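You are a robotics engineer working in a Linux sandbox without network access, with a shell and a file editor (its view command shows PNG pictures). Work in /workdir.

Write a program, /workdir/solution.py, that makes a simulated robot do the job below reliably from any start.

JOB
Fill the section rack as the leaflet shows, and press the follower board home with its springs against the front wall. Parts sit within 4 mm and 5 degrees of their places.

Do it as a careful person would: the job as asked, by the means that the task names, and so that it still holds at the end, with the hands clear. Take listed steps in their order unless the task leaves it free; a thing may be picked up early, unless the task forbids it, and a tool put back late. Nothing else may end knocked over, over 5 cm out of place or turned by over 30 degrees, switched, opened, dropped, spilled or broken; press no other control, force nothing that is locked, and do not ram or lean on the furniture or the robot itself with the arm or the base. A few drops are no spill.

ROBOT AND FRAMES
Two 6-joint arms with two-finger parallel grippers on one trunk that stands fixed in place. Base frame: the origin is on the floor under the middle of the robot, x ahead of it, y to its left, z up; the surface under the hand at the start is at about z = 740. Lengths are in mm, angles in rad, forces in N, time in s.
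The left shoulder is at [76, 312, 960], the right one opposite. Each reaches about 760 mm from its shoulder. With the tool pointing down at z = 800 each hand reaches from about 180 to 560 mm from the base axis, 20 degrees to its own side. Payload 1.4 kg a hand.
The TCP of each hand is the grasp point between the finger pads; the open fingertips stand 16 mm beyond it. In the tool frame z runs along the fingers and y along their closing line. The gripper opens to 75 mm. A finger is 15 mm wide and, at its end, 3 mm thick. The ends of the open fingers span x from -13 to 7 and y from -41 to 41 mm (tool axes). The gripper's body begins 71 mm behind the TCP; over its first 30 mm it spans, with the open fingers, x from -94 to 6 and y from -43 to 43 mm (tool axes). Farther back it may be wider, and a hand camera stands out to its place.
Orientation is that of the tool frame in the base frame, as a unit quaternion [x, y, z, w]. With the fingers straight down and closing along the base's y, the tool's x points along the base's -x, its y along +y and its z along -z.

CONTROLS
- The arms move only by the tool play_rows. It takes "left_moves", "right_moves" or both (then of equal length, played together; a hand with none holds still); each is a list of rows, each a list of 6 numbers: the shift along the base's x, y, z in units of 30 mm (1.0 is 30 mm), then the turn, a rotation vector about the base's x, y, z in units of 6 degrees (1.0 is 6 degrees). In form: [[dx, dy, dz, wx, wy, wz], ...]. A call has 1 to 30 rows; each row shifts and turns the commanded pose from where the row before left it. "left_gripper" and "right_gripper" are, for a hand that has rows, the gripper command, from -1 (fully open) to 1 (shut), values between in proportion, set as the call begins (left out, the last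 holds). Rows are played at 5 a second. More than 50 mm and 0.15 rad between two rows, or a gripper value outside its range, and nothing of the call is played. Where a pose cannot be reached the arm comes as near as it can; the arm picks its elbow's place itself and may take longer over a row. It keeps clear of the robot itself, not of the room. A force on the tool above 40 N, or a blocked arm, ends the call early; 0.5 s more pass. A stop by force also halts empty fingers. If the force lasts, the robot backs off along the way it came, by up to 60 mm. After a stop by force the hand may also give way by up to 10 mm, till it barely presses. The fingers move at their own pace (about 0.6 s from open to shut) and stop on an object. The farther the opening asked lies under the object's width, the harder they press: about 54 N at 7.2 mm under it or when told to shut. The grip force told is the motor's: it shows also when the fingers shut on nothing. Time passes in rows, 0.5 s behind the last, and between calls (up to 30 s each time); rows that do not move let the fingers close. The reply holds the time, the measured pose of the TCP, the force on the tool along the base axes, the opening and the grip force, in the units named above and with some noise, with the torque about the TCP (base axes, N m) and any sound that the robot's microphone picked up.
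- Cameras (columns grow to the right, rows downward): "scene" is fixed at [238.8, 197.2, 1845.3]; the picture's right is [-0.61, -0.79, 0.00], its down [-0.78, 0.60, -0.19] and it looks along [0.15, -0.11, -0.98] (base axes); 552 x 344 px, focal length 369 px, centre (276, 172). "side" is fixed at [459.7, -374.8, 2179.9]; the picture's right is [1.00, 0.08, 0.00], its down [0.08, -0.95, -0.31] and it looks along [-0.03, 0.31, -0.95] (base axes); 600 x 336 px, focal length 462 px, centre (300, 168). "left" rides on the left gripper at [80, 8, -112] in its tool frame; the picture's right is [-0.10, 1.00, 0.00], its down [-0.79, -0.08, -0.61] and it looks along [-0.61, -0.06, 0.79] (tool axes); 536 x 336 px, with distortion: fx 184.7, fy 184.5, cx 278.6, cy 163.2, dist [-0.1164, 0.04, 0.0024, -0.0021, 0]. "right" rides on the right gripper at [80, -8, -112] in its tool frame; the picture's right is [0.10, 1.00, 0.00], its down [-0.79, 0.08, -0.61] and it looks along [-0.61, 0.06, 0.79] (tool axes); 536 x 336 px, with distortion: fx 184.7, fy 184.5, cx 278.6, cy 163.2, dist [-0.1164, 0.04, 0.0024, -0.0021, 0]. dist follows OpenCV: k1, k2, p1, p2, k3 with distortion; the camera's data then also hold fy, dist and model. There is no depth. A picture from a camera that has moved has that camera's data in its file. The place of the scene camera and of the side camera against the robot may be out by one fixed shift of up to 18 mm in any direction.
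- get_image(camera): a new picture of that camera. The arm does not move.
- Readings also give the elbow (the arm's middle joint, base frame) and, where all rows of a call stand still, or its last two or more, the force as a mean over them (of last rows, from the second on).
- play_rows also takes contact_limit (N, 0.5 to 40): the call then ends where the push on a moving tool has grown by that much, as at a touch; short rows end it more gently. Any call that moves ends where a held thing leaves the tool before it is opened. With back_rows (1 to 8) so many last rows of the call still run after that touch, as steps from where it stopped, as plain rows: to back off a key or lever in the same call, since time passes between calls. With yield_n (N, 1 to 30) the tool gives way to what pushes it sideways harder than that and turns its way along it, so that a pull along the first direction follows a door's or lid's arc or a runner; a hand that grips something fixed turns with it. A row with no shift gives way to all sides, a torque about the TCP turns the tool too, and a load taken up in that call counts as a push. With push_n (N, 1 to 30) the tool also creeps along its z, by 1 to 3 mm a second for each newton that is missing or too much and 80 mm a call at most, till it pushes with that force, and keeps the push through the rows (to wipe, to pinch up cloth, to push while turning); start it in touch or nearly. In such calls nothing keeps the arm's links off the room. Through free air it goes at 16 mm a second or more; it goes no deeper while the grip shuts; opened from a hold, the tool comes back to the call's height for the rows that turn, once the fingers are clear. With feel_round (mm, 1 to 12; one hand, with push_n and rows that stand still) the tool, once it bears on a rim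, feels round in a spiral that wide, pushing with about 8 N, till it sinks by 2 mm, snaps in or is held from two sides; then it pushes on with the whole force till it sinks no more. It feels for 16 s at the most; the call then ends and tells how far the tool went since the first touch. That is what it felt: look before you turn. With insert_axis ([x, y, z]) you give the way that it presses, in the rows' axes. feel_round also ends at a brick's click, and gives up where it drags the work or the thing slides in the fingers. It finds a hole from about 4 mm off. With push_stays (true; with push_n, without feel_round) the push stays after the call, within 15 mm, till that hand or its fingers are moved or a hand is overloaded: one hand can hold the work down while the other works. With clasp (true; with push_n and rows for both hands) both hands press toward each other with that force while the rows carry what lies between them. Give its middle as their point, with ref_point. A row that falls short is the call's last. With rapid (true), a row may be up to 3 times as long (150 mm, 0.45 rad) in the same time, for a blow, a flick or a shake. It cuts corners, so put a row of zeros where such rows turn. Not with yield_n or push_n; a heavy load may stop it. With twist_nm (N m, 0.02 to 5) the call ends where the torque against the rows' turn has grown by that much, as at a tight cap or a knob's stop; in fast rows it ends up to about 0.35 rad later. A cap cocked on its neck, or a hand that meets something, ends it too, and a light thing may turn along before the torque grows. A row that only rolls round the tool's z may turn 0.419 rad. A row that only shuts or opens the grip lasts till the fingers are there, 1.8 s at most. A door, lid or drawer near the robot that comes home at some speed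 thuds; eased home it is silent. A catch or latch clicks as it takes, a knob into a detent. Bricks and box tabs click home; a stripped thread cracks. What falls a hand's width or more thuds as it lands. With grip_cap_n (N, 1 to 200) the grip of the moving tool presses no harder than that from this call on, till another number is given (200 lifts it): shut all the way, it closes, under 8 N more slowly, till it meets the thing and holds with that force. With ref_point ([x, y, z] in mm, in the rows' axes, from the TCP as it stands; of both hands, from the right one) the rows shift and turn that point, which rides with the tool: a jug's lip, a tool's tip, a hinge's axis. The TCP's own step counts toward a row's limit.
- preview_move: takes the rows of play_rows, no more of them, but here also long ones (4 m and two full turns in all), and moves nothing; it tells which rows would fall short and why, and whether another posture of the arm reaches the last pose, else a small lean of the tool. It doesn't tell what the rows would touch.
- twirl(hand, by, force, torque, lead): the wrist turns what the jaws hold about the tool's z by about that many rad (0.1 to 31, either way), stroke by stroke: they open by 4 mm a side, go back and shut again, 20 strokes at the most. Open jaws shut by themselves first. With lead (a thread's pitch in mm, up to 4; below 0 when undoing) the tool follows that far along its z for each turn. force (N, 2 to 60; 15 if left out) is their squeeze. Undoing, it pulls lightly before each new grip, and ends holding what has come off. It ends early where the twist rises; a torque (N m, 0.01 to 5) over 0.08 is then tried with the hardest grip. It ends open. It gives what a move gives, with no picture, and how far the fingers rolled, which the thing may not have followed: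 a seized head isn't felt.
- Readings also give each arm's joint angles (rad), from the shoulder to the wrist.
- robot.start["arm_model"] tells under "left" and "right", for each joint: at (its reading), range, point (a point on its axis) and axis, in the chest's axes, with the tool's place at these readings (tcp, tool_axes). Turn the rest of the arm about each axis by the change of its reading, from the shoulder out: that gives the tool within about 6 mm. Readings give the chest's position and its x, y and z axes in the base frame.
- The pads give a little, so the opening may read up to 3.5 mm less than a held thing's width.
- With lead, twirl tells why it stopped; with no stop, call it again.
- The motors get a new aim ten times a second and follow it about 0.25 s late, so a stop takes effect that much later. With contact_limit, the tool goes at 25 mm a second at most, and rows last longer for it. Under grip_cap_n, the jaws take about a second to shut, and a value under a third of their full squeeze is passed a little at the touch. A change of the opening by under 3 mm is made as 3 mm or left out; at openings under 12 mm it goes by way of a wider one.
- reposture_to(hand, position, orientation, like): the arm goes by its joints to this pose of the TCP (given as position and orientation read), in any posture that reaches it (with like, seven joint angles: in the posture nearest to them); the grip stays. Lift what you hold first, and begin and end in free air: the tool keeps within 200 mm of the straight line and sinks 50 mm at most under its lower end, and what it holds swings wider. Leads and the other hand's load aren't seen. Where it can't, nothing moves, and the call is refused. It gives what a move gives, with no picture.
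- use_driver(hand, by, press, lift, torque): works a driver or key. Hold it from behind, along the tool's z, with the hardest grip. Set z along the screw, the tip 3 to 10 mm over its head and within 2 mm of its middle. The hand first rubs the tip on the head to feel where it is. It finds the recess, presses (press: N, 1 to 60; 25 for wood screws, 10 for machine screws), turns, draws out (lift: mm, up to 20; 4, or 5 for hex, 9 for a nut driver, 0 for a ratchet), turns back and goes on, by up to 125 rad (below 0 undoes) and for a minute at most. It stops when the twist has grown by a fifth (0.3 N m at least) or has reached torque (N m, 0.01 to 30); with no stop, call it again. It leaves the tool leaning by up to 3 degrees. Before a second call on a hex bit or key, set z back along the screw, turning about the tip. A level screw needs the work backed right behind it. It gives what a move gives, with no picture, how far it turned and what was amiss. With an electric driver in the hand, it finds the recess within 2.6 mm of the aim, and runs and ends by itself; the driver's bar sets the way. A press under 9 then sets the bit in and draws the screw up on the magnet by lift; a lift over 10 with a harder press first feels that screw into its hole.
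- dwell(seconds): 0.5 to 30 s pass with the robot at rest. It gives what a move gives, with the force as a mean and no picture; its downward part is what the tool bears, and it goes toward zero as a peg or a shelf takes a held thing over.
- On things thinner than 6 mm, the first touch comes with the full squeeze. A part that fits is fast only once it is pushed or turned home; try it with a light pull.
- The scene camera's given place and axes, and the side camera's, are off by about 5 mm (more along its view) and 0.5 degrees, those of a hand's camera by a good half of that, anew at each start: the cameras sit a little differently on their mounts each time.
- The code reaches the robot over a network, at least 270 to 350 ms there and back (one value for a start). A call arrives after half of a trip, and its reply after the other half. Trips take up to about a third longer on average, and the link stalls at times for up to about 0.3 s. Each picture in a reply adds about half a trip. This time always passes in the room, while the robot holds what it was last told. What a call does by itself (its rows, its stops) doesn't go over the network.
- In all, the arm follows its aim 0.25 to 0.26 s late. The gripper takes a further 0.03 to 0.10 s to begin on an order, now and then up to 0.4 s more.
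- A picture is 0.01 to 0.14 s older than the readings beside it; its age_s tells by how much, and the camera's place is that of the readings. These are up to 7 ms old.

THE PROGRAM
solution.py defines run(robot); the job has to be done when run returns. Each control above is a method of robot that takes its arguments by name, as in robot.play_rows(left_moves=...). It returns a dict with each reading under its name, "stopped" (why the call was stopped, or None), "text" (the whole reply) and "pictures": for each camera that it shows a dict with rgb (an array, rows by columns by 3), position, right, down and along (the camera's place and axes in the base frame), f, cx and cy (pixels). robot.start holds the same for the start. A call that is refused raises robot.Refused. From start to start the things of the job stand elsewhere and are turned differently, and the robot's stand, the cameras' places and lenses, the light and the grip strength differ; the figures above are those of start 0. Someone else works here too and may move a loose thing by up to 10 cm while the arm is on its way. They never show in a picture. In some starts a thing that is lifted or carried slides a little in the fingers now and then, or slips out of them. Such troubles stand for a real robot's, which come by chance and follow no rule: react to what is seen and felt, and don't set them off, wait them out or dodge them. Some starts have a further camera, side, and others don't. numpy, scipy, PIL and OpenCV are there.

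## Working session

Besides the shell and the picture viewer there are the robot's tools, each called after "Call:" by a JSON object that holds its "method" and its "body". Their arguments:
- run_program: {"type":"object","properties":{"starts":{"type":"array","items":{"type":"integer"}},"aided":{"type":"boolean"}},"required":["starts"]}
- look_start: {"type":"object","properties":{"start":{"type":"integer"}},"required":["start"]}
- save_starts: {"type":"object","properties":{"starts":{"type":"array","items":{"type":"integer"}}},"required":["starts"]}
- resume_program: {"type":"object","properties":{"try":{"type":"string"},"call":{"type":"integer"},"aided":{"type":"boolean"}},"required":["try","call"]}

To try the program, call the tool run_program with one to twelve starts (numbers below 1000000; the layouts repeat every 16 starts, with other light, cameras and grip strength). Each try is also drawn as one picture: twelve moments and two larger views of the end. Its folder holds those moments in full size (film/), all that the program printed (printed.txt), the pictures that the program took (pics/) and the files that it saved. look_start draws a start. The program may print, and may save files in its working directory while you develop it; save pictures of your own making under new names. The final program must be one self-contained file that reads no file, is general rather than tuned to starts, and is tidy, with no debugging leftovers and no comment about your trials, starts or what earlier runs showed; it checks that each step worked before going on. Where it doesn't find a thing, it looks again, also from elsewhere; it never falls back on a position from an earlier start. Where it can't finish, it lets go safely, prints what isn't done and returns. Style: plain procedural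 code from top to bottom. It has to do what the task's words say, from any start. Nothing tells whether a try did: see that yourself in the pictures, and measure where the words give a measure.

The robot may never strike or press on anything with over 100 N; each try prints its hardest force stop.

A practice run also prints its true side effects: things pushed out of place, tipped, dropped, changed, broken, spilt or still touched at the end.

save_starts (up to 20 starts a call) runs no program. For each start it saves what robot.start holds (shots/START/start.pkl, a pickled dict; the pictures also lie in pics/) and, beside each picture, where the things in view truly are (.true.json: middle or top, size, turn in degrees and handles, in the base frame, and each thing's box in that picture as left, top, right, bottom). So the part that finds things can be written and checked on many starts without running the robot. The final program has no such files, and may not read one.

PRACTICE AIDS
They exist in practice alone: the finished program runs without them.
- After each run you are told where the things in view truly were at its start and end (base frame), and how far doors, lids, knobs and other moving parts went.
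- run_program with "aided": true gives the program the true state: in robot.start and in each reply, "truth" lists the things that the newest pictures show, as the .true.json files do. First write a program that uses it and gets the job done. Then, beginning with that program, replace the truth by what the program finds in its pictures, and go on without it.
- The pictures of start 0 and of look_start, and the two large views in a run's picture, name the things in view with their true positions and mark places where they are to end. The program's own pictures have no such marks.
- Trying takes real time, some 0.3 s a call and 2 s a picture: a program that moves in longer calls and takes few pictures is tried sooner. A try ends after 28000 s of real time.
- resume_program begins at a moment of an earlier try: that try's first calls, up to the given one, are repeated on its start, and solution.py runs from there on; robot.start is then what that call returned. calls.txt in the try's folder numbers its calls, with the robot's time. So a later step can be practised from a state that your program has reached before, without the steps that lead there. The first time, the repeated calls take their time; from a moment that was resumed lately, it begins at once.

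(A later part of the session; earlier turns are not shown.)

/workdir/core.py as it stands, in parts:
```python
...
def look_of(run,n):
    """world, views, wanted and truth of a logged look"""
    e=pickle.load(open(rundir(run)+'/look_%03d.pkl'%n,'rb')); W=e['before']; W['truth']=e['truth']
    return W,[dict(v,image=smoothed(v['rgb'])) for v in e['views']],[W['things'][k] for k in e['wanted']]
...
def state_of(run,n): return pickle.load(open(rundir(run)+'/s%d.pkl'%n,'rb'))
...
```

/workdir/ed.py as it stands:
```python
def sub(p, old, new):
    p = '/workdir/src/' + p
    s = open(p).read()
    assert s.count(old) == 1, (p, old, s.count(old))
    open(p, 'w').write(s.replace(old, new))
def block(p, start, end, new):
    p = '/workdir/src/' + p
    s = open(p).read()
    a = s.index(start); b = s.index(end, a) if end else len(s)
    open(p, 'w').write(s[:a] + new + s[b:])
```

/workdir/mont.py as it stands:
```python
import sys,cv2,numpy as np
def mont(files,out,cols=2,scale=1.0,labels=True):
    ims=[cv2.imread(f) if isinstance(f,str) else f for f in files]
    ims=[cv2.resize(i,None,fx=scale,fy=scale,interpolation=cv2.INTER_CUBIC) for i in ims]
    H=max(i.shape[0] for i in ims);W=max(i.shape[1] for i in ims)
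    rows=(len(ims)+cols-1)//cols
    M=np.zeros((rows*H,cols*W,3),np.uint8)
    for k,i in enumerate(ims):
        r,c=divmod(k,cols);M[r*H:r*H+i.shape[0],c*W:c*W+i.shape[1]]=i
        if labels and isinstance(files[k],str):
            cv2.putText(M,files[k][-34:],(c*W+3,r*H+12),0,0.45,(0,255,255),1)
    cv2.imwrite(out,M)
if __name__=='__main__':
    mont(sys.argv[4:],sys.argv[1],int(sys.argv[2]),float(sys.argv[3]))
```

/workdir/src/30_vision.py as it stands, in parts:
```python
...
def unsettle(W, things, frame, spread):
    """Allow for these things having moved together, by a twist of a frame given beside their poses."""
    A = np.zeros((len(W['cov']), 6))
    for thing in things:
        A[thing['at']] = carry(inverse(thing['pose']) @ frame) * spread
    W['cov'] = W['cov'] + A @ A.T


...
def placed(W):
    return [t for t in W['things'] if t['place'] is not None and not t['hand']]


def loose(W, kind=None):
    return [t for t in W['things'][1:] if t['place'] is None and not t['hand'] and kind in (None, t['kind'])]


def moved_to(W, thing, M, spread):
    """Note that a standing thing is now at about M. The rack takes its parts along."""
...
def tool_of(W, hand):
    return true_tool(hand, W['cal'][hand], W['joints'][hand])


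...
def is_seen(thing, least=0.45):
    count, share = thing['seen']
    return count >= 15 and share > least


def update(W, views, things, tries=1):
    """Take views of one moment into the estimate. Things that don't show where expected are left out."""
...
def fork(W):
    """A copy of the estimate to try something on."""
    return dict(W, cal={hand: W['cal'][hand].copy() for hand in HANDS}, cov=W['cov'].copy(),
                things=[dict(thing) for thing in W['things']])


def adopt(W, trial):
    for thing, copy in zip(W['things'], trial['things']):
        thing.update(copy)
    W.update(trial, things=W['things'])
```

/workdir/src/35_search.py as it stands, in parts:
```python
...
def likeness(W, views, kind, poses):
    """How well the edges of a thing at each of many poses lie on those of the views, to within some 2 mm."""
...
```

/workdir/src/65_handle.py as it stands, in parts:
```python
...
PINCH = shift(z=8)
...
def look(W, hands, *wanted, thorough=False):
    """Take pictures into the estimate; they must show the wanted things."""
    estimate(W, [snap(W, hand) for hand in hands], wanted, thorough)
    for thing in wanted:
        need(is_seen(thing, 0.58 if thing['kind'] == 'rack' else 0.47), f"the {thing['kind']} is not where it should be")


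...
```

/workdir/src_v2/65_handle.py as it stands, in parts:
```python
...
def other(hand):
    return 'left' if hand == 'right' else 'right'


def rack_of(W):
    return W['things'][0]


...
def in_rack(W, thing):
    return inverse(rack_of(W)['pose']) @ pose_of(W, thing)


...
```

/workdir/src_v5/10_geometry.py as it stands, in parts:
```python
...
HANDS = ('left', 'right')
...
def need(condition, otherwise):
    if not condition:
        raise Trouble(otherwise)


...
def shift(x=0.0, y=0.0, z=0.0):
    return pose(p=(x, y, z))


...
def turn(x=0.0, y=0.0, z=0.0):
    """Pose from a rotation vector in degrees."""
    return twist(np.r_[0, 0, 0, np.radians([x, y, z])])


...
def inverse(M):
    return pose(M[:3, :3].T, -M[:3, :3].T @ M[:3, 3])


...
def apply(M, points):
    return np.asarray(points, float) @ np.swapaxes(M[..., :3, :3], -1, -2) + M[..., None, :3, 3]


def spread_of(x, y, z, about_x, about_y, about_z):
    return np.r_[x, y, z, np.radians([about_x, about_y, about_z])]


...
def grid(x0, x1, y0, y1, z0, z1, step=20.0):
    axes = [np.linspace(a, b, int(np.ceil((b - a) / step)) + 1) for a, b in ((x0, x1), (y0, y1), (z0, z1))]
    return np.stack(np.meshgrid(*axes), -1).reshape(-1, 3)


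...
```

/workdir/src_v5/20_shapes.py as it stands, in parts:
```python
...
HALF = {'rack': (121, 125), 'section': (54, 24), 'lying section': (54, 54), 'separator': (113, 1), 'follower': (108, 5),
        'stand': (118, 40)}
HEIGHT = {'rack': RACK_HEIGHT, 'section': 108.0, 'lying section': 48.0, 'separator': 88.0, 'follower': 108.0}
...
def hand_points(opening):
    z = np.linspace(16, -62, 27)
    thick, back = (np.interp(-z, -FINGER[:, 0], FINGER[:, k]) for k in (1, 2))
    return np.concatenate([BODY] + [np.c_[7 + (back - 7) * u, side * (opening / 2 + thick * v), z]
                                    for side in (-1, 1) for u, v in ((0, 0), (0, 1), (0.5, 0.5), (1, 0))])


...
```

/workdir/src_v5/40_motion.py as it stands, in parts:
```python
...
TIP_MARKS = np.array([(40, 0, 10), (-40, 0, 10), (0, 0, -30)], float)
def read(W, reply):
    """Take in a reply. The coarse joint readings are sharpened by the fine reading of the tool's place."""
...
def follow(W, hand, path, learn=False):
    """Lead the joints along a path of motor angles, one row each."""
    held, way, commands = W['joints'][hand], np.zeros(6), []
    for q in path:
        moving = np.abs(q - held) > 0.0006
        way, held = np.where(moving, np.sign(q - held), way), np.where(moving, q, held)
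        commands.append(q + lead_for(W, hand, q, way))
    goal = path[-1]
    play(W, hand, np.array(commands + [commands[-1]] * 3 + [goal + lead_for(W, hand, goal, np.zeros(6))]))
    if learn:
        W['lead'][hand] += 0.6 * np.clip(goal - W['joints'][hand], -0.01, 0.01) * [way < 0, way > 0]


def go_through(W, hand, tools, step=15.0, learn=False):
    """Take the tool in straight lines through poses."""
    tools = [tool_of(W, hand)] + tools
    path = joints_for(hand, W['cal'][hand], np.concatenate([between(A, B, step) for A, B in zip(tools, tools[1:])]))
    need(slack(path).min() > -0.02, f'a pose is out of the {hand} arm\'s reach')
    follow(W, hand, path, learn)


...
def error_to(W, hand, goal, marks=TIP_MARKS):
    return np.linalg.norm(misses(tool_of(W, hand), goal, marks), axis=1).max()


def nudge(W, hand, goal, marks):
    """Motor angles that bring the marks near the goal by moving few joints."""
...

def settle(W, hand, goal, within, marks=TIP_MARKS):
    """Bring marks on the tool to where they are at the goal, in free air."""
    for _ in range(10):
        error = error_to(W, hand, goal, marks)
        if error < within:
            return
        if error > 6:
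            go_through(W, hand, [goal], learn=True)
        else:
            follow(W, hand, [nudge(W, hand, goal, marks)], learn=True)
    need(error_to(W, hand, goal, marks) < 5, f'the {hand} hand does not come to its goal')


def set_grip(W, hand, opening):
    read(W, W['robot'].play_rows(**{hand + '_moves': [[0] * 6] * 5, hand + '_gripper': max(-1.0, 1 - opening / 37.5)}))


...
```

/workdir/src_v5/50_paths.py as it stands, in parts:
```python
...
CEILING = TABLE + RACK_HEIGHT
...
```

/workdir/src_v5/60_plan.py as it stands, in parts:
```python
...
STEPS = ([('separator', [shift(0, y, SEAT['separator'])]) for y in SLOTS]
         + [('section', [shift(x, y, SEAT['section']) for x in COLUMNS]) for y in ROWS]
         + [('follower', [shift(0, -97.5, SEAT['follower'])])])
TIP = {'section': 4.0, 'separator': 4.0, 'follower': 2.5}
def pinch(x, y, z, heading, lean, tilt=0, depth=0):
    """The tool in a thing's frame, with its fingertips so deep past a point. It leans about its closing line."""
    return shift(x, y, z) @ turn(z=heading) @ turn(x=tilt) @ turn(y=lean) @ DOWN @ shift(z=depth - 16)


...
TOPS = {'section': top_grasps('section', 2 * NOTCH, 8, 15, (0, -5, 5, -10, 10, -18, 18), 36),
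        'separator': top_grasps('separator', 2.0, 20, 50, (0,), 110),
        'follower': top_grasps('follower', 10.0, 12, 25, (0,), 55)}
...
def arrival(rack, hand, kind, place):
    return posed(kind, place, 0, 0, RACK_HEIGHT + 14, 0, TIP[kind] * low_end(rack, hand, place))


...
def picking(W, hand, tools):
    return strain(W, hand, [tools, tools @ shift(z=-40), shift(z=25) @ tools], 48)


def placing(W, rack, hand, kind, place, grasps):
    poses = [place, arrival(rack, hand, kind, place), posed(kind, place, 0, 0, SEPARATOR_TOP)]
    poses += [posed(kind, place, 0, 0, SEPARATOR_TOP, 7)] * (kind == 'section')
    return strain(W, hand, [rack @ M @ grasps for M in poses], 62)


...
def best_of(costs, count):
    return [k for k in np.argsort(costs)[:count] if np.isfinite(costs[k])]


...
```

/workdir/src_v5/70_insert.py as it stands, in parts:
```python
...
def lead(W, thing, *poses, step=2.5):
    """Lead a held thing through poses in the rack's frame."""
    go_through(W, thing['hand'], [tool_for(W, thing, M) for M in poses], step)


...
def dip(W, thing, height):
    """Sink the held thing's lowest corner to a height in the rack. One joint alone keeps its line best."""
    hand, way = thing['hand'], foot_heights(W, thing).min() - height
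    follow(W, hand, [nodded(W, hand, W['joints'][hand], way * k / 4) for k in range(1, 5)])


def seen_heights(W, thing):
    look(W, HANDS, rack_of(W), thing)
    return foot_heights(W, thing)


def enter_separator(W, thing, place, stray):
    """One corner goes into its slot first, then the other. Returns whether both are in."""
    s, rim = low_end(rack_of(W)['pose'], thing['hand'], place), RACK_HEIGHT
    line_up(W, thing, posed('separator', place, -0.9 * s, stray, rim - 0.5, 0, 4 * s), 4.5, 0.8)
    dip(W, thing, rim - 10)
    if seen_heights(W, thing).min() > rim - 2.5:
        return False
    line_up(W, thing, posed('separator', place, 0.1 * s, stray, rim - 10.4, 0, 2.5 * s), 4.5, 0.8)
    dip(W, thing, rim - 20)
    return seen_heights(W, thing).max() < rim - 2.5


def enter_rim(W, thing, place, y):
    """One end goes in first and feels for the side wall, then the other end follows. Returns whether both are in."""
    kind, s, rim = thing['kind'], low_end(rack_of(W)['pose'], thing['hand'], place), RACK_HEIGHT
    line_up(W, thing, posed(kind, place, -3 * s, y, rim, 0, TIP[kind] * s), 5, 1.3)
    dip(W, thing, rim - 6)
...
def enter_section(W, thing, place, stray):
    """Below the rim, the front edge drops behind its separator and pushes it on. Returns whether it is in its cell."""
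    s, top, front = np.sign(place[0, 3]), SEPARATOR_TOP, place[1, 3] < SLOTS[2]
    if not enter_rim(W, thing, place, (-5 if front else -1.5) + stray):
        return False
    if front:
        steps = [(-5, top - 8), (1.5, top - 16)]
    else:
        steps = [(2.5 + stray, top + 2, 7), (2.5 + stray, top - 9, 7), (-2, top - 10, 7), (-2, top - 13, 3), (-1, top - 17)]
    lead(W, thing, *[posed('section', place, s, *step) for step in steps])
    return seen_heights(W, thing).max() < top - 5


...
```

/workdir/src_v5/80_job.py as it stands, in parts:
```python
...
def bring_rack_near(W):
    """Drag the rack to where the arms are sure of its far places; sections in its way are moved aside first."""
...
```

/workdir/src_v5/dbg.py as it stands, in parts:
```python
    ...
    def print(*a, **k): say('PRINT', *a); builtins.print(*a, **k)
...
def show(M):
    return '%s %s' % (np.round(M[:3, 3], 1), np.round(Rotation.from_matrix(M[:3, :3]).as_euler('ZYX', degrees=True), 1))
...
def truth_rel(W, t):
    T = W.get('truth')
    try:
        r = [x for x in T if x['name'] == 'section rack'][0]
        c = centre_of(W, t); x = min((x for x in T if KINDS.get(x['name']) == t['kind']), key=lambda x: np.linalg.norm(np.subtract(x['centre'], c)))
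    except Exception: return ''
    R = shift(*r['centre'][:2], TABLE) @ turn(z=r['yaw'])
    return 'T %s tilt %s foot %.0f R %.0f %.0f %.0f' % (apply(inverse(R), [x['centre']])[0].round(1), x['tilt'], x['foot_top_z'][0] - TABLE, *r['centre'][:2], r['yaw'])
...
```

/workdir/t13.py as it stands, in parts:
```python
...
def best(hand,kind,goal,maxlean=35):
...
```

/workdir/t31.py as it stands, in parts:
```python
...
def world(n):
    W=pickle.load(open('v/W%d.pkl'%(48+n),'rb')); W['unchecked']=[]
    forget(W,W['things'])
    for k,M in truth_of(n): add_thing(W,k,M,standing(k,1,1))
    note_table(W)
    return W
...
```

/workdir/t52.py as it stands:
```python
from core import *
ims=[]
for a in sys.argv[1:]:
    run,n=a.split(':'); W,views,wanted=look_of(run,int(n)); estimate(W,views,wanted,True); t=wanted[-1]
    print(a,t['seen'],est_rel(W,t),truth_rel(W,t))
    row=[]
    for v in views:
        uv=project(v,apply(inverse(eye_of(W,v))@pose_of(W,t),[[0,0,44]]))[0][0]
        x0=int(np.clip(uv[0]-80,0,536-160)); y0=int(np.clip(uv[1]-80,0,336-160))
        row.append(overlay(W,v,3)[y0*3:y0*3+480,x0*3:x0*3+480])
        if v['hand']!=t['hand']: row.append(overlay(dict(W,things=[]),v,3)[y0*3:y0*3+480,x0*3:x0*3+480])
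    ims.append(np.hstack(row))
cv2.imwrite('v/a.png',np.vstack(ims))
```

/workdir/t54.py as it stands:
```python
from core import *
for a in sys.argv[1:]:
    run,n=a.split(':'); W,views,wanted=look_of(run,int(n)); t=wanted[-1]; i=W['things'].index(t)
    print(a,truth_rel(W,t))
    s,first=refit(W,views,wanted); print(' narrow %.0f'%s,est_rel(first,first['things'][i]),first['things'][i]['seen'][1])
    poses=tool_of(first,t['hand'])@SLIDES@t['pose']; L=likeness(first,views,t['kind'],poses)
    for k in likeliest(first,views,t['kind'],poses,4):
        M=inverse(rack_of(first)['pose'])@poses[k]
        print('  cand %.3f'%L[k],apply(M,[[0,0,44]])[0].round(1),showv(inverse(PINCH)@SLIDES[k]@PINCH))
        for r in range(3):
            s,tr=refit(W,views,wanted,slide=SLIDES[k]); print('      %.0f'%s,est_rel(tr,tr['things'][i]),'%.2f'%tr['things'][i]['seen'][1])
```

```bash
cd /workdir && python3 - <<'EOF'
from ed import *
block('35_search.py','def likeliest','def edge_map','''def apart(kind, poses, M):
    """How far the corners of a thing at each of the poses are from where they are at M."""
    x, y = HALF[kind]
    corners = [(x, y, 0), (-x, -y, 0), (x, -y, HEIGHT[kind]), (-x, y, HEIGHT[kind])]
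    return np.linalg.norm(apply(poses, corners) - apply(M, corners), axis=-1).max(-1)


def likeliest(W, views, kind, poses):
    """The numbers of up to three poses that match the views best and differ from each other."""
    scores, found = likeness(W, views, kind, poses), []
    least = 0.85 * scores.max()
    while len(found) < 3 and scores.max() > least:
        found.append(scores.argmax())
        scores[apart(kind, poses, poses[found[-1]]) < 7] = -np.inf
    return found


''')
block('65_handle.py','# How a thing may have slid','def look(','''# How a thing may have slid and swung between the fingers, the small slides first.
SLIDES = np.array([PINCH @ shift(x, 0, z) @ turn(y=angle) @ inverse(PINCH)
                   for x, z, angle in product(sorted(range(-36, 37, 3), key=abs), range(-9, 16, 3), np.arange(-21, 22, 1.5))])


def refit(W, views, wanted, wide=False, slide=np.eye(4)):
    """The merit and the estimate that views give if the wanted things have moved a little, or widely, or slid."""
    trial = fork(W)
    rack, things = rack_of(trial), []
    moved_to(trial, rack, rack['pose'], (4 if wide else 1) * spread_of(1, 1, 0, 0, 0, 0.3))
    for thing, copy in zip(W['things'], trial['things']):
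        if thing in wanted and thing['hand']:
            # boards stay square to the pads
            give = 1 if thing['kind'] == 'section' else 0.1
            copy['pose'] = slide @ copy['pose']
            unsettle(trial, [copy], PINCH, spread_of(1, 0.2 * give, 1, 0.5 * give, 1, 0.4 * give))
        elif thing in wanted and copy is not rack and not (thing['kind'] == 'separator' and thing in placed(W)):
            unsettle(trial, [copy], copy['pose'], (4 if wide else 1) * spread_of(2.5, 2.5, 0, 0, 0, 1.5))
        # separators in their stand are too easily taken for one another
        if thing in wanted or thing['kind'] != 'separator' or thing not in loose(W):
            things.append(copy)
    return update(trial, views, things, 14 if wide else len(views)), trial


def estimate(W, views, wanted, thorough):
    """Of the small, the wide and the sliding moves of the wanted things, take that which fits the views best."""
    score, first = refit(W, views, wanted)
    results = [(score + 3, first)]
    copies = [(thing, copy) for thing, copy in zip(W['things'], first['things']) if thing in wanted]
    for thing, copy in copies:
        if thing['hand'] and (len(views) > 1 or thing['kind'] == 'section'):
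            slides = SLIDES if thorough or not is_seen(copy, 0.6) else SLIDES[:len(SLIDES) // 5]
            for slide in slides[likeliest(first, views, thing['kind'], tool_of(first, thing['hand']) @ slides @ thing['pose'])]:
                if apart(thing['kind'], slide @ thing['pose'], copy['pose']) > 2.5:
                    results.append(refit(W, views, wanted, slide=slide))
    if not all(thing['hand'] or is_seen(copy, 0.62) for thing, copy in copies):
        results.append(refit(W, views, wanted, wide=True))
    adopt(W, max(results, key=lambda result: result[0])[1])


''')
EOF
cat > t51.py <<'EOF'
from core import *
import re
from multiprocessing import Pool
def job(a):
    run,n,old,who=a
    W,views,wanted=look_of(run,n); t0=time.process_time()
    estimate(W,views,wanted,who=='insert'); t=wanted[-1]
    m=re.search(r'T \[(.*?)\] tilt (\d+)',truth_rel(W,t)); T=np.array(m.group(1).split()+[m.group(2)],float)
    M=in_rack(W,t); c=np.r_[apply(M,[[0,0,HEIGHT[t['kind']]/2]])[0],np.degrees(np.arccos(M[2,2]))]
    return run,n,t['kind'],old-T,c-T,t['seen'][1],time.process_time()-t0
jobs=[]
for f in sorted(glob.glob('/workdir/runs/%s/out.txt'%sys.argv[2])):
    for b in open(f).read().split('\n-- ')[1:]:
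        for m in re.finditer(r'(\d+) (insert|line_up|enter_...) .*? c \[(.*?)\].*?rot \[(.*?)\]',b):
            if b[:3] in sys.argv[1]: jobs.append((f.split('/')[-2],int(m.group(1)),np.r_[np.array(m.group(3).split(),float),np.hypot(*np.array(m.group(4).split(),float)[:2])],m.group(2)))
jobs=jobs[::int(sys.argv[3])]
with Pool(os.cpu_count()) as p: R=p.map(job,jobs)
for r in R:
    if np.abs(r[4]).max()>2.8: print(r[0],r[1],r[2],r[3].round(1),r[4].round(1),'%.2f %.1fs'%r[5:])
print(len(R),'rms old',np.sqrt(np.mean([r[3]**2 for r in R],0)),'new',np.sqrt(np.mean([r[4]**2 for r in R],0)),'share',np.percentile([r[5] for r in R],[0,10,50]),'time',np.mean([r[6] for r in R]))
EOF
export OMP_NUM_THREADS=1; time python3 t51.py sep '041_start1[12][013456]' 1;  time python3 t51.py sec '041_start1[12][013456]' 4
```

```text
041_start114 20 separator [-1.2  1.1  0.7  1.5] [-3.6  1.3 -2.3  0.9] 0.76 2.4s
041_start123 18 separator [ 4.  -2.9  5.8 -1.7] [ 4.1 -2.9  5.9 -1.9] 0.67 1.8s
041_start123 19 separator [ 5.9 -3.1  7.2 -3.1] [ 5.3 -2.9  5.2 -3.2] 0.56 2.1s
041_start123 20 separator [ 5.6 -4.   7.  -2.8] [ 6.  -4.   6.7 -2.3] 0.66 1.8s
041_start123 21 separator [ 3.2 -3.7  7.3 -2.6] [ 2.5 -3.4  6.6 -3.2] 0.53 2.0s
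041_start123 22 separator [ 3.2 -4.1  7.1 -3.7] [ 4.2 -4.1  6.5 -3. ] 0.65 1.9s
041_start123 23 separator [ 2.6 -4.5  7.9 -0.2] [ 2.8 -4.4  7.9 -0.2] 0.70 1.8s
041_start123 24 separator [ 7.7 -4.7  8.7 -2.8] [ 2.3 -4.7  8.  -1.6] 0.68 1.9s
041_start123 25 separator [ 9.6 -5.3  9.1 -3.4] [ 8.6 -5.1  8.3 -3.6] 0.71 4.8s
041_start123 26 separator [ 2.2 -6.1 15.1  5.1] [ 9.3 -5.7 12.4 -3.6] 0.42 2.2s
041_start123 27 separator [ 3.7 -5.4  9.9 -3.4] [ 2.1 -5.2  6.4 -6.3] 0.54 2.2s
041_start123 28 separator [ 4.5 -5.6  8.3 -5.5] [ 4.6 -5.7  8.2 -5. ] 0.68 1.8s
041_start123 29 separator [ 4.2 -5.6  8.2 -4.3] [ 4.3 -5.5  7.9 -3.8] 0.63 1.4s
041_start123 30 separator [ 5.1 -5.2 11.6 -2.1] [ 6.3 -4.4  8.2 -2.4] 0.47 2.1s
041_start123 31 separator [ 4.1 -6.5 10.9 -6.6] [ 4.8 -6.4  9.9 -5.3] 0.55 2.0s
041_start123 32 separator [ 5.6 -5.8 11.9 -2.1] [ 5.1 -5.5 11.5 -2.1] 0.50 2.3s
132 rms old [1.93 1.79 3.25 1.48] new [1.97 1.72 2.84 1.33] share [0.42 0.68 0.76] time 1.5721056896515149
041_start114 71 section [ 0.1  0.7 -1.7  0.9] [-3.8  0.8 -1.4  2.8] 0.62 2.0s
041_start116 33 section [-0.1 -1.1 -0.2 -1.3] [-0.1 -2.9 -0.5 -2.9] 0.58 2.3s
041_start120 126 section [  -0.9   -1.1   -1.7 -179.6] [  -0.9   -1.1   -1.7 -179.6] 0.70 1.8s
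77 rms old [ 0.85  0.75  0.99 20.48] new [ 0.96  0.81  0.97 20.48] share [0.58 0.63 0.71] time 1.324322126818182
real	1m52.826s
user	3m23.117s
sys	0m6.115s

real	0m53.048s
user	1m41.405s
sys	0m1.838s
```

```bash
cd /workdir && grep " 71 \| 70 " runs/041_start114/out.txt | cut -c1-150;  grep " 33 \| 32 " runs/041_start116/out.txt | cut -c1-150; sed -i 's/slide=SLIDES\[k\]); print/slide=SLIDES[k]); print/; s/poses,4)/poses)/; s/for r in range(3)/for r in range(1)/' t54.py; python3 t54.py 041_start114:71 041_start116:33 041_start114:20;  python3 t52.py 041_start114:71 041_start116:33
```

```text
   70 enter_rim 88/72 c [-54.3  34.6 159.3] z 104.1..106.5 rot [-0.3  1.1  0.1] T [-54.2  33.8 161. ] tilt 1 foot 106 R 390 19 -98
   71 enter_sec 88/66 c [-54.3  35.5 156.3] z 101.4..103.3 rot [ 0.3 -0.9  0. ] T [-54.4  34.8 158. ] tilt 0 foot 104 R 390 19 -98
    4 lift      95 c [-346.4   28.8   76.8] z 32.0..33.6 rot [-1.  -1.6 89.2] T [-345.   22.   77.] tilt 1 foot 33 R 406 128 -90
   32 lift      80 c [-217.1  -53.2   78.6] z 23.3..26.0 rot [1.9 0.7 8.7] T [-215.  -54.   79.] tilt 1 foot 24 R 407 128 -90
   33 insert    82/67 c [ 60.9 106.9 173.8] z 116.2..123.8 rot [4.1 2.2 0.6] T [ 61. 108. 174.] tilt 6 foot 116 R 407 128 -90
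041_start114:71 T [-54.4  34.8 158. ] tilt 0 foot 104 R 390 19 -98
 narrow 819 c [-54.3  35.4 156.4] z 101.4..103.3 rot [ 0.2 -0.9  0.1] 0.667411165358617
  cand 0.354 [-55.5  35.9 146.3] [0. 0. 0.] [ 0.  -1.5  0. ]
      820 c [-54.6  35.4 156.7] z 102.2..103.2 rot [ 0.2 -0.4  0. ] 0.67
  cand 0.323 [-59.5  36.2 142.9] [-3.  0.  3.] [ 0. -3.  0.]
      827 c [-58.2  35.6 156.6] z 99.8..105.4 rot [0.4 2.8 0.4] 0.62
  cand 0.320 [-59.2  35.6 149.4] [ 0.  0. -3.] [ 0.  -4.5  0. ]
      826 c [-58.   35.3 158.6] z 101.8..107.5 rot [0.2 2.9 0.5] 0.62
041_start116:33 T [ 61. 108. 174.] tilt 6 foot 116 R 407 128 -90
 narrow 895 c [ 60.9 105.1 173.5] z 116.5..122.6 rot [2.2 2.3 0.8] 0.5761708680872635
  cand 0.352 [ 60.9 104.2 162.3] [0. 0. 0.] [0.  1.5 0. ]
      895 c [ 60.9 105.  173.4] z 116.5..122.5 rot [2.2 2.2 0.8] 0.58
  cand 0.336 [ 64.1 104.9 155.8] [-3.  0.  6.] [0.  4.5 0. ]
      888 c [ 61.7 105.1 171.8] z 116.0..119.6 rot [2.  1.  0.8] 0.54
  cand 0.320 [ 63.1 104.  165.2] [ 0.  0. -3.] [0.  4.5 0. ]
      897 c [ 61.1 105.  173.8] z 117.1..122.6 rot [2.2 2.  0.8] 0.57
041_start114:20 T [ -0.4 -40.4 171. ] tilt 4 foot 119 R 390 19 -98
 narrow 966 c [ -2.1 -39.3 171.5] z 117.3..138.2 rot [ 0.6 -5.3  0.1] 0.7355711929632202
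  cand 0.438 [ -4.5 -39.2 168.4] [3. 0. 3.] [0. 0. 0.]
      970 c [ -4.  -39.1 168.7] z 115.2..134.5 rot [ 0.6 -4.9  0.3] 0.76
  cand 0.429 [ -3.5 -39.2 171.8] [0. 0. 0.] [0. 3. 0.]
      961 c [ -3.2 -39.2 171. ] z 121.9..132.1 rot [ 0.6 -2.6  0.2] 0.70
  cand 0.428 [  3.7 -39.1 169.9] [-6.  0.  3.] [0.  1.5 0. ]
      959 c [  2.4 -39.2 169.8] z 118.6..133.3 rot [ 0.6 -3.7  0.2] 0.70
041_start114:71 (163, np.float64(0.6201887467761574)) c [-58.2  35.6 156.6] z 99.8..105.4 rot [0.4 2.8 0.4] T [-54.4  34.8 158. ] tilt 0 foot 104 R 390 19 -98
041_start116:33 (139, np.float64(0.5761708680872635)) c [ 60.9 105.1 173.5] z 116.5..122.6 rot [2.2 2.3 0.8] T [ 61. 108. 174.] tilt 6 foot 116 R 407 128 -90
```

View /workdir/v/a.png

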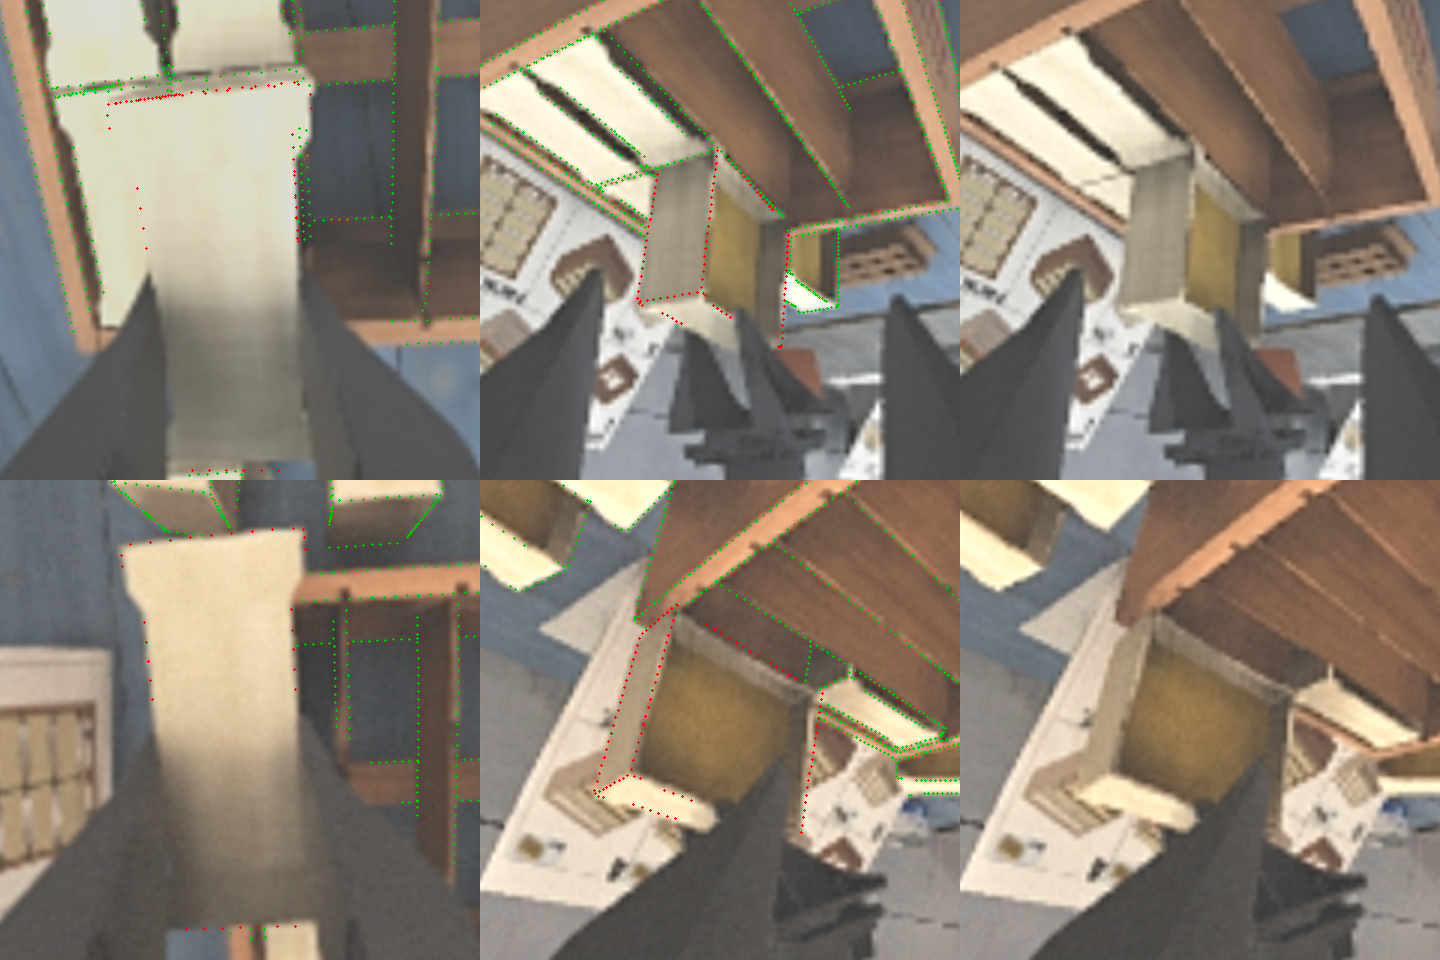

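```bash
cd /workdir && for s in 116 121 113; do grep -B7 -A2 "does not come to its goal in" runs/041_start$s/out.txt | grep -v STATE | cut -c1-175; echo; done; grep -B12 "does not come to its goal in" runs/041_start120/out.txt | cut -c1-175; python3 - <<'EOF'
from core import *
for st in (115,119,124,114):
    for n in (4,8,12):
        W=state_of('041_start%d'%st,n); print(st,n,*[np.degrees(W['lead'][h]).round(1).tolist() for h in HANDS])
EOF
```

```text
   30 seat_part 81/88 c [-54.1  88.4  58.8] z 4.1..5.5 rot [ 0.8 -0.3 -0.1] T [-55.  87.  60.] tilt 0 foot 6 R 407 128 -90
-- section 3 at [352. 341.] left cost 1.9 G [ -3.2  -0.5 111.9] [  -2.9  -29.9 -174.2] -> [54. 88.] 0 t 503.4
   31 grab      71 c [-213.1  -61.7   53.7] z -0.4..-0.3 rot [ 0.1 -0.   8.5] T [-213.  -62.   54.] tilt 0 foot 0 R 407 128 -90
      grip 37.2
   32 lift      80 c [-217.1  -53.2   78.6] z 23.3..26.0 rot [1.9 0.7 8.7] T [-215.  -54.   79.] tilt 1 foot 24 R 407 128 -90
   33 insert    82/67 c [ 60.9 106.9 173.8] z 116.2..123.8 rot [4.1 2.2 0.6] T [ 61. 108. 174.] tilt 6 foot 116 R 407 128 -90
TROUBLE the left hand does not come to its goal in run>work>fill_rack>insert>enter_section>enter_rim>line_up>settle
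PRINT Taking a fresh look, since the left hand does not come to its goal.

   78 seat_part 74/81 c [ 52.4 -66.4  59. ] z 4.7..5.3 rot [0.3 0.2 0.1] T [ 52.2 -65.9  60. ] tilt 0 foot 6 R 373 110 -96
-- section 8 at [ 565. -135.] right cost 4.5 G [-17.7   0.7 110.2] [-173.1   34.4 -167.9] -> [-54. -66.] 180 t 1162.1
   79 grab      80 c [218.1 212.4  54. ] z -0.2..0.1 rot [ 0.3 -0.  11.6] T [220.  212.2  54. ] tilt 0 foot 0 R 373 110 -96
      grip 36.7
   80 lift      78 c [218.1 209.8  73.9] z 18.6..21.3 rot [-0.8  1.  11.5] T [220.3 209.2  74. ] tilt 1 foot 20 R 373 110 -96
   81 insert    76/67 c [-55.8 -65.6 180. ] z 121.3..131.2 rot [-0.4 -5.  -0.2] T [-55.5 -65.2 182. ] tilt 6 foot 122 R 373 110 -96
TROUBLE the right hand does not come to its goal in run>work>fill_rack>insert>enter_section>enter_rim>line_up>settle
PRINT Taking a fresh look, since the right hand does not come to its goal.

-- separator 10 at [480. 426.] left cost 0.3 G [-24.3   0.   82.6] [180.  10. 180.] -> [ 0. 62.] 0 t 475.6
    6 grab      87 c [-357.3  111.9   52.2] z 8.2..8.3 rot [-0.9 -0.9 89.5] T [-358.  109.   52.] tilt 1 foot 8 R 366 63 -90
      grip 1.2
    7 lift      93 c [-358.8  112.6   80.5] z 34.8..38.2 rot [-0.2 -1.5 89.4] T [-358.  111.   81.] tilt 1 foot 36 R 366 63 -90
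    8 insert    79/71 c [ -1.7  60.  185.7] z 133.7..149.9 rot [ 0.6 -4.1 -0.6] T [ -2.  59. 185.] tilt 4 foot 134 R 366 63 -90
    9 line_up   82/81 c [ -4.3  62.2 171. ] z 118.6..135.6 rot [ 1.1 -4.3  0.5] T [ -5.  62. 170.] tilt 4 foot 118 R 366 63 -90
TROUBLE the left hand does not come to its goal in run>work>fill_rack>insert>enter_separator>line_up>settle
PRINT Taking a fresh look, since the left hand does not come to its goal.

stock 18 views rac(372,-33,172) sec(217,245,29) fol(425,-361,-180) lyi(447,210,80) lyi(328,225,-95)
   l dq [-0.2  0.7 -0.1 -0.6 -0.7  2.4] sag [ 0.2 -0.1  0.2] base [-4.2  2.5 -0.6  0.  -0.   0. ] mount [-2.1  2.2 -4.9] [ 0.3 -0.2  0.1]
   r dq [ 0.1  0.7 -0.2  1.8 -0.4 -3.2] sag [ 0.5 -0.1  0.2] base [ 5.7 -0.  -3.5 -0.  -0.   0. ] mount [ 0.6  1.1 -1.2] [-0.2 -0.1 -0. ]
STATE s21 t 1829.1 calls 807
   93 seat_part 81/82 c [ 54.7 -16.   58.8] z 3.8..5.9 rot [-0.6 -0.9 -0.5] T [ 55.7 -15.4  60. ] tilt 0 foot 6 R 374 -33 172
STATE s22 t 1852.5 calls 813
-- section 9 at [217. 245.] left cost 4.8 G [  1.4   0.  114.4] [180. -10. 180.] -> [227. 171.] -76 t 1852.5
   94 grab      72 c [ 192.3 -254.6   53. ] z -1.2..-0.8 rot [ 0.   0.2 37.2] T [ 192.2 -253.7   54. ] tilt 0 foot 0 R 374 -33 172
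      grip 37.0
   95 lift      78 c [ 191.1 -259.5   75. ] z 18.1..24.1 rot [-0.4  3.  35.9] T [ 191.7 -257.8   77. ] tilt 1 foot 22 R 374 -33 172
   96 set_down  81 c [ 162.1 -183.7  178.8] z 120.8..129.0 rot [ -3.8  -1.9 -70.9] T [ 165.2 -183.8  180. ] tilt 4 foot 122 R 374 -33 172
   97 set_down  82 c [ 188.3 -189.2   55.6] z -1.6..4.9 rot [  0.2  -3.4 -68.8] T [ 190.2 -189.4   57. ] tilt 3 foot 0 R 374 -33 172
TROUBLE the left hand does not come to its goal in run>work>fill_rack>fetch>move>set_down>settle
115 4 [[-0.0, -0.7, 0.0, -0.0, -0.4, -0.3], [0.1, 0.2, -0.4, 0.0, 0.0, 0.1]] [[0.0, 0.0, 0.0, -0.2, -0.2, 0.0], [-0.0, -0.1, 0.0, -0.2, 0.1, -0.0]]
115 8 [[-0.3, -0.4, -0.4, 0.0, -0.1, -0.4], [0.0, -0.2, -0.4, -0.1, 0.2, -0.0]] [[0.0, -0.3, -0.0, 0.1, -0.5, -0.2], [0.1, 0.3, -0.9, -0.1, 0.1, 0.1]]
115 12 [[-0.1, -0.4, -0.4, 0.4, -0.2, -0.2], [-0.1, -0.3, -0.4, 0.3, 0.1, -0.1]] [[-0.1, -0.5, -0.0, -0.2, -0.2, -0.0], [0.2, -0.2, -0.1, -0.2, 0.1, 0.1]]
119 4 [[-0.1, -0.5, -0.1, 0.2, -0.3, 0.2], [0.1, 0.2, -0.0, 0.0, 1.6, -0.5]] [[0.0, 0.0, 0.0, 0.0, 0.0, 0.0], [0.0, 0.0, 0.0, 0.0, 0.0, 0.0]]
119 8 [[-0.1, -0.6, -0.2, -0.1, -0.4, 0.2], [0.2, 0.2, -0.3, -0.2, 0.1, 0.0]] [[-0.0, -0.6, 0.0, -0.3, -0.4, 0.0], [-0.1, -0.3, -0.5, 0.0, -0.0, -0.1]]
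119 12 [[-0.1, -0.7, -0.1, -0.2, -0.5, 0.3], [0.1, -0.4, 0.1, -0.3, 0.2, 0.1]] [[0.1, -0.7, 0.0, 0.2, -0.3, 0.0], [0.1, -0.1, -0.6, -0.0, 0.2, -0.2]]
124 4 [[0.0, -0.7, 0.2, -0.2, -0.6, 0.0], [0.1, 0.2, -0.3, 0.0, 0.3, 0.1]] [[0.0, 0.0, 0.0, 0.0, -0.0, -0.1], [0.1, -0.4, -0.0, 0.0, -0.0, 0.0]]
124 8 [[-0.0, -0.6, -0.2, -0.0, -0.4, 0.0], [0.1, -0.1, -0.8, 0.2, 0.2, 0.3]] [[-0.1, -0.4, -0.3, 0.1, -0.6, -0.1], [0.1, 0.1, -0.3, 0.0, -0.1, 0.0]]
124 12 [[-0.0, -0.3, -0.3, 0.4, -0.3, -0.0], [0.1, 0.5, -1.0, 0.3, -0.0, 0.1]] [[-0.1, -0.3, -0.3, 0.1, -0.4, -0.2], [0.0, -0.3, -0.1, -0.1, 0.2, 0.0]]
114 4 [[-0.1, -0.6, -0.2, 0.0, -0.7, 0.1], [0.2, -0.3, -0.2, -0.4, 0.1, -0.3]] [[0.0, 0.0, 0.0, 0.0, 0.0, 0.0], [0.0, 0.0, 0.0, 0.0, 0.0, 0.0]]
114 8 [[-0.0, -1.0, -0.0, -0.1, -0.3, -0.3], [-0.0, 0.0, 0.1, -0.3, 0.1, -0.1]] [[0.2, -0.5, -0.0, -0.3, -0.2, 0.3], [0.1, -0.2, -0.3, -0.0, 0.3, 0.2]]
114 12 [[-0.2, -0.5, -0.0, -0.1, -0.7, 0.1], [0.3, -0.2, -0.3, -0.2, 0.4, 0.1]] [[0.1, -0.4, -0.0, 0.3, -0.3, 0.2], [-0.0, -0.0, -0.7, -0.1, 0.2, 0.2]]
```

```bash
cd /workdir && python3 - <<'EOF'
from ed import *
sub('65_handle.py','''            unsettle(trial, [copy], PINCH, spread_of(1, 0.2 * give, 1, 0.5 * give, 1, 0.4 * give))
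''','''            unsettle(trial, [copy], PINCH, (3 if wide else 1) * spread_of(1, 0.2 * give, 1, 0.7 * give, 1, 0.4 * give))
''')
sub('65_handle.py','results = [(score + 3, first)]','results = [(score + 10, first)]')
sub('65_handle.py','''    if not all(thing['hand'] or is_seen(copy, 0.62) for thing, copy in copies):''','''    if not all(is_seen(copy, 0.62) for _, copy in copies):''')
block('40_motion.py','def settle(','def set_grip','''def settle(W, hand, goal, within, marks=TIP_MARKS):
    """Bring marks on the tool to where they are at the goal. Where it sticks, it hops."""
    for attempt in range(12):
        error = error_to(W, hand, goal, marks)
        if error < within:
            return
        if error > 3.5 and attempt % 4 == 3:
            go_through(W, hand, [shift(z=9) @ tool_of(W, hand), shift(z=9) @ goal, shift(z=3) @ goal], 5)
        elif error > 6:
            go_through(W, hand, [goal], learn=True)
        else:
            follow(W, hand, [nudge(W, hand, goal, marks)], learn=True)
    need(error_to(W, hand, goal, marks) < 5, f'the {hand} hand does not come to its goal')


''')
sub('40_motion.py','''        W['lead'][hand] += 0.6 * np.clip(goal - W['joints'][hand], -0.01, 0.01) * [way < 0, way > 0]
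''','''        missed = np.clip(goal - W['joints'][hand], -0.01, 0.01) * [way < 0, way > 0]
        W['lead'][hand] = np.clip(W['lead'][hand] + 0.6 * missed, -0.02, 0.02)
''')
sub('60_plan.py','RACK_HEIGHT + 14, 0, TIP','RACK_HEIGHT + 20, 0, TIP')
sub('60_plan.py','SEPARATOR_TOP, 7)]','SEPARATOR_TOP, 8)]')
sub('70_insert.py','''    dip(W, thing, rim - 20)
    return seen_heights(W, thing).max() < rim - 2.5
''','''    dip(W, thing, rim - 20)
    if seen_heights(W, thing).max() < rim - 2.5:
        return True
    # the second corner bears on the rim, and is rubbed about until it drops
    M, pivot = shift(3 * s, 0, -6) @ in_rack(W, thing), shift(113 * s, place[1, 3])
    lead(W, thing, *[pivot @ turn(z=angle) @ inverse(pivot) @ M for angle in (0, 1.2, -1.2, 0)], step=1.5)
    return seen_heights(W, thing).max() < rim - 2.5
''')
sub('70_insert.py','[(2.5 + stray, top + 2, 7), (2.5 + stray, top - 9, 7), (-2, top - 10, 7), (-2, top - 13, 3), (-1, top - 17)]',
 '[(4.5 + stray, top + 2, 8), (4 + stray, top - 7, 8), (-4.5, top - 8, 8), (-4, top - 13, 3), (-1.5, top - 18)]')
EOF
cat > t55.py <<'EOF'
from t31 import *
# which ends/leans let the right hand hold the follower up for the left one
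W=world(0); bring_rack_near(W); print(S)
t=loose(W,'follower')[0]; rack=rack_of(W)['pose']; place=STEPS[-1][1][0]
T=TOPS['follower']
spots=np.array([shift(*p)@turn(z=a) for p in grid(240,440,-160,160,CEILING+15,CEILING+15) for a in range(0,360,15)])
for giver in ('right',):
  taker=other(giver)
  put=T['costs']+placing(W,rack,taker,'follower',place,T['poses'])
  for along in (-95,-40,40,95):
    for heading in (0,180):
      for lean in (-45,-30,-15,0,15,30,45):
        G=pinch(along,0,106.5,heading,lean,0,14)
        c=picking(W,giver,t['pose']@G)
        if not np.isfinite(c): continue
        room=cKDTree(apply(G,hand_points(40)))
        clear=room.query(apply(T['poses'],hand_points(28)))[0].min(1)
        best=(np.inf,)
        hold=picking(W,giver,spots@G)
        for k in best_of(put+np.where(clear>35,0,np.inf),6):
            toll=hold+picking(W,taker,spots@T['poses'][k]); n=toll.argmin()
            if toll[n]+put[k]<best[0]: best=(round(toll[n]+put[k],1),round(put[k],1),show(spots[n]),show(T['poses'][k]),round(clear[k]))
        print(along,heading,lean,'%.1f'%c,best)
EOF
python3 t55.py | grep -v "(inf,)"
```

```text
['[move sec11 r 0.7 (306,-75)>(296,-172,-0)]', '[drag rac0 l 7.7 (501,31)>(421,31,0)]']
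95 180 -45 0.1 (np.float64(2.5), np.float64(2.5), '[ 320. -140.  871.] [-105.    0.    0.]', '[-14.8   0.  109.8] [180.  35. 180.]', 47)
```

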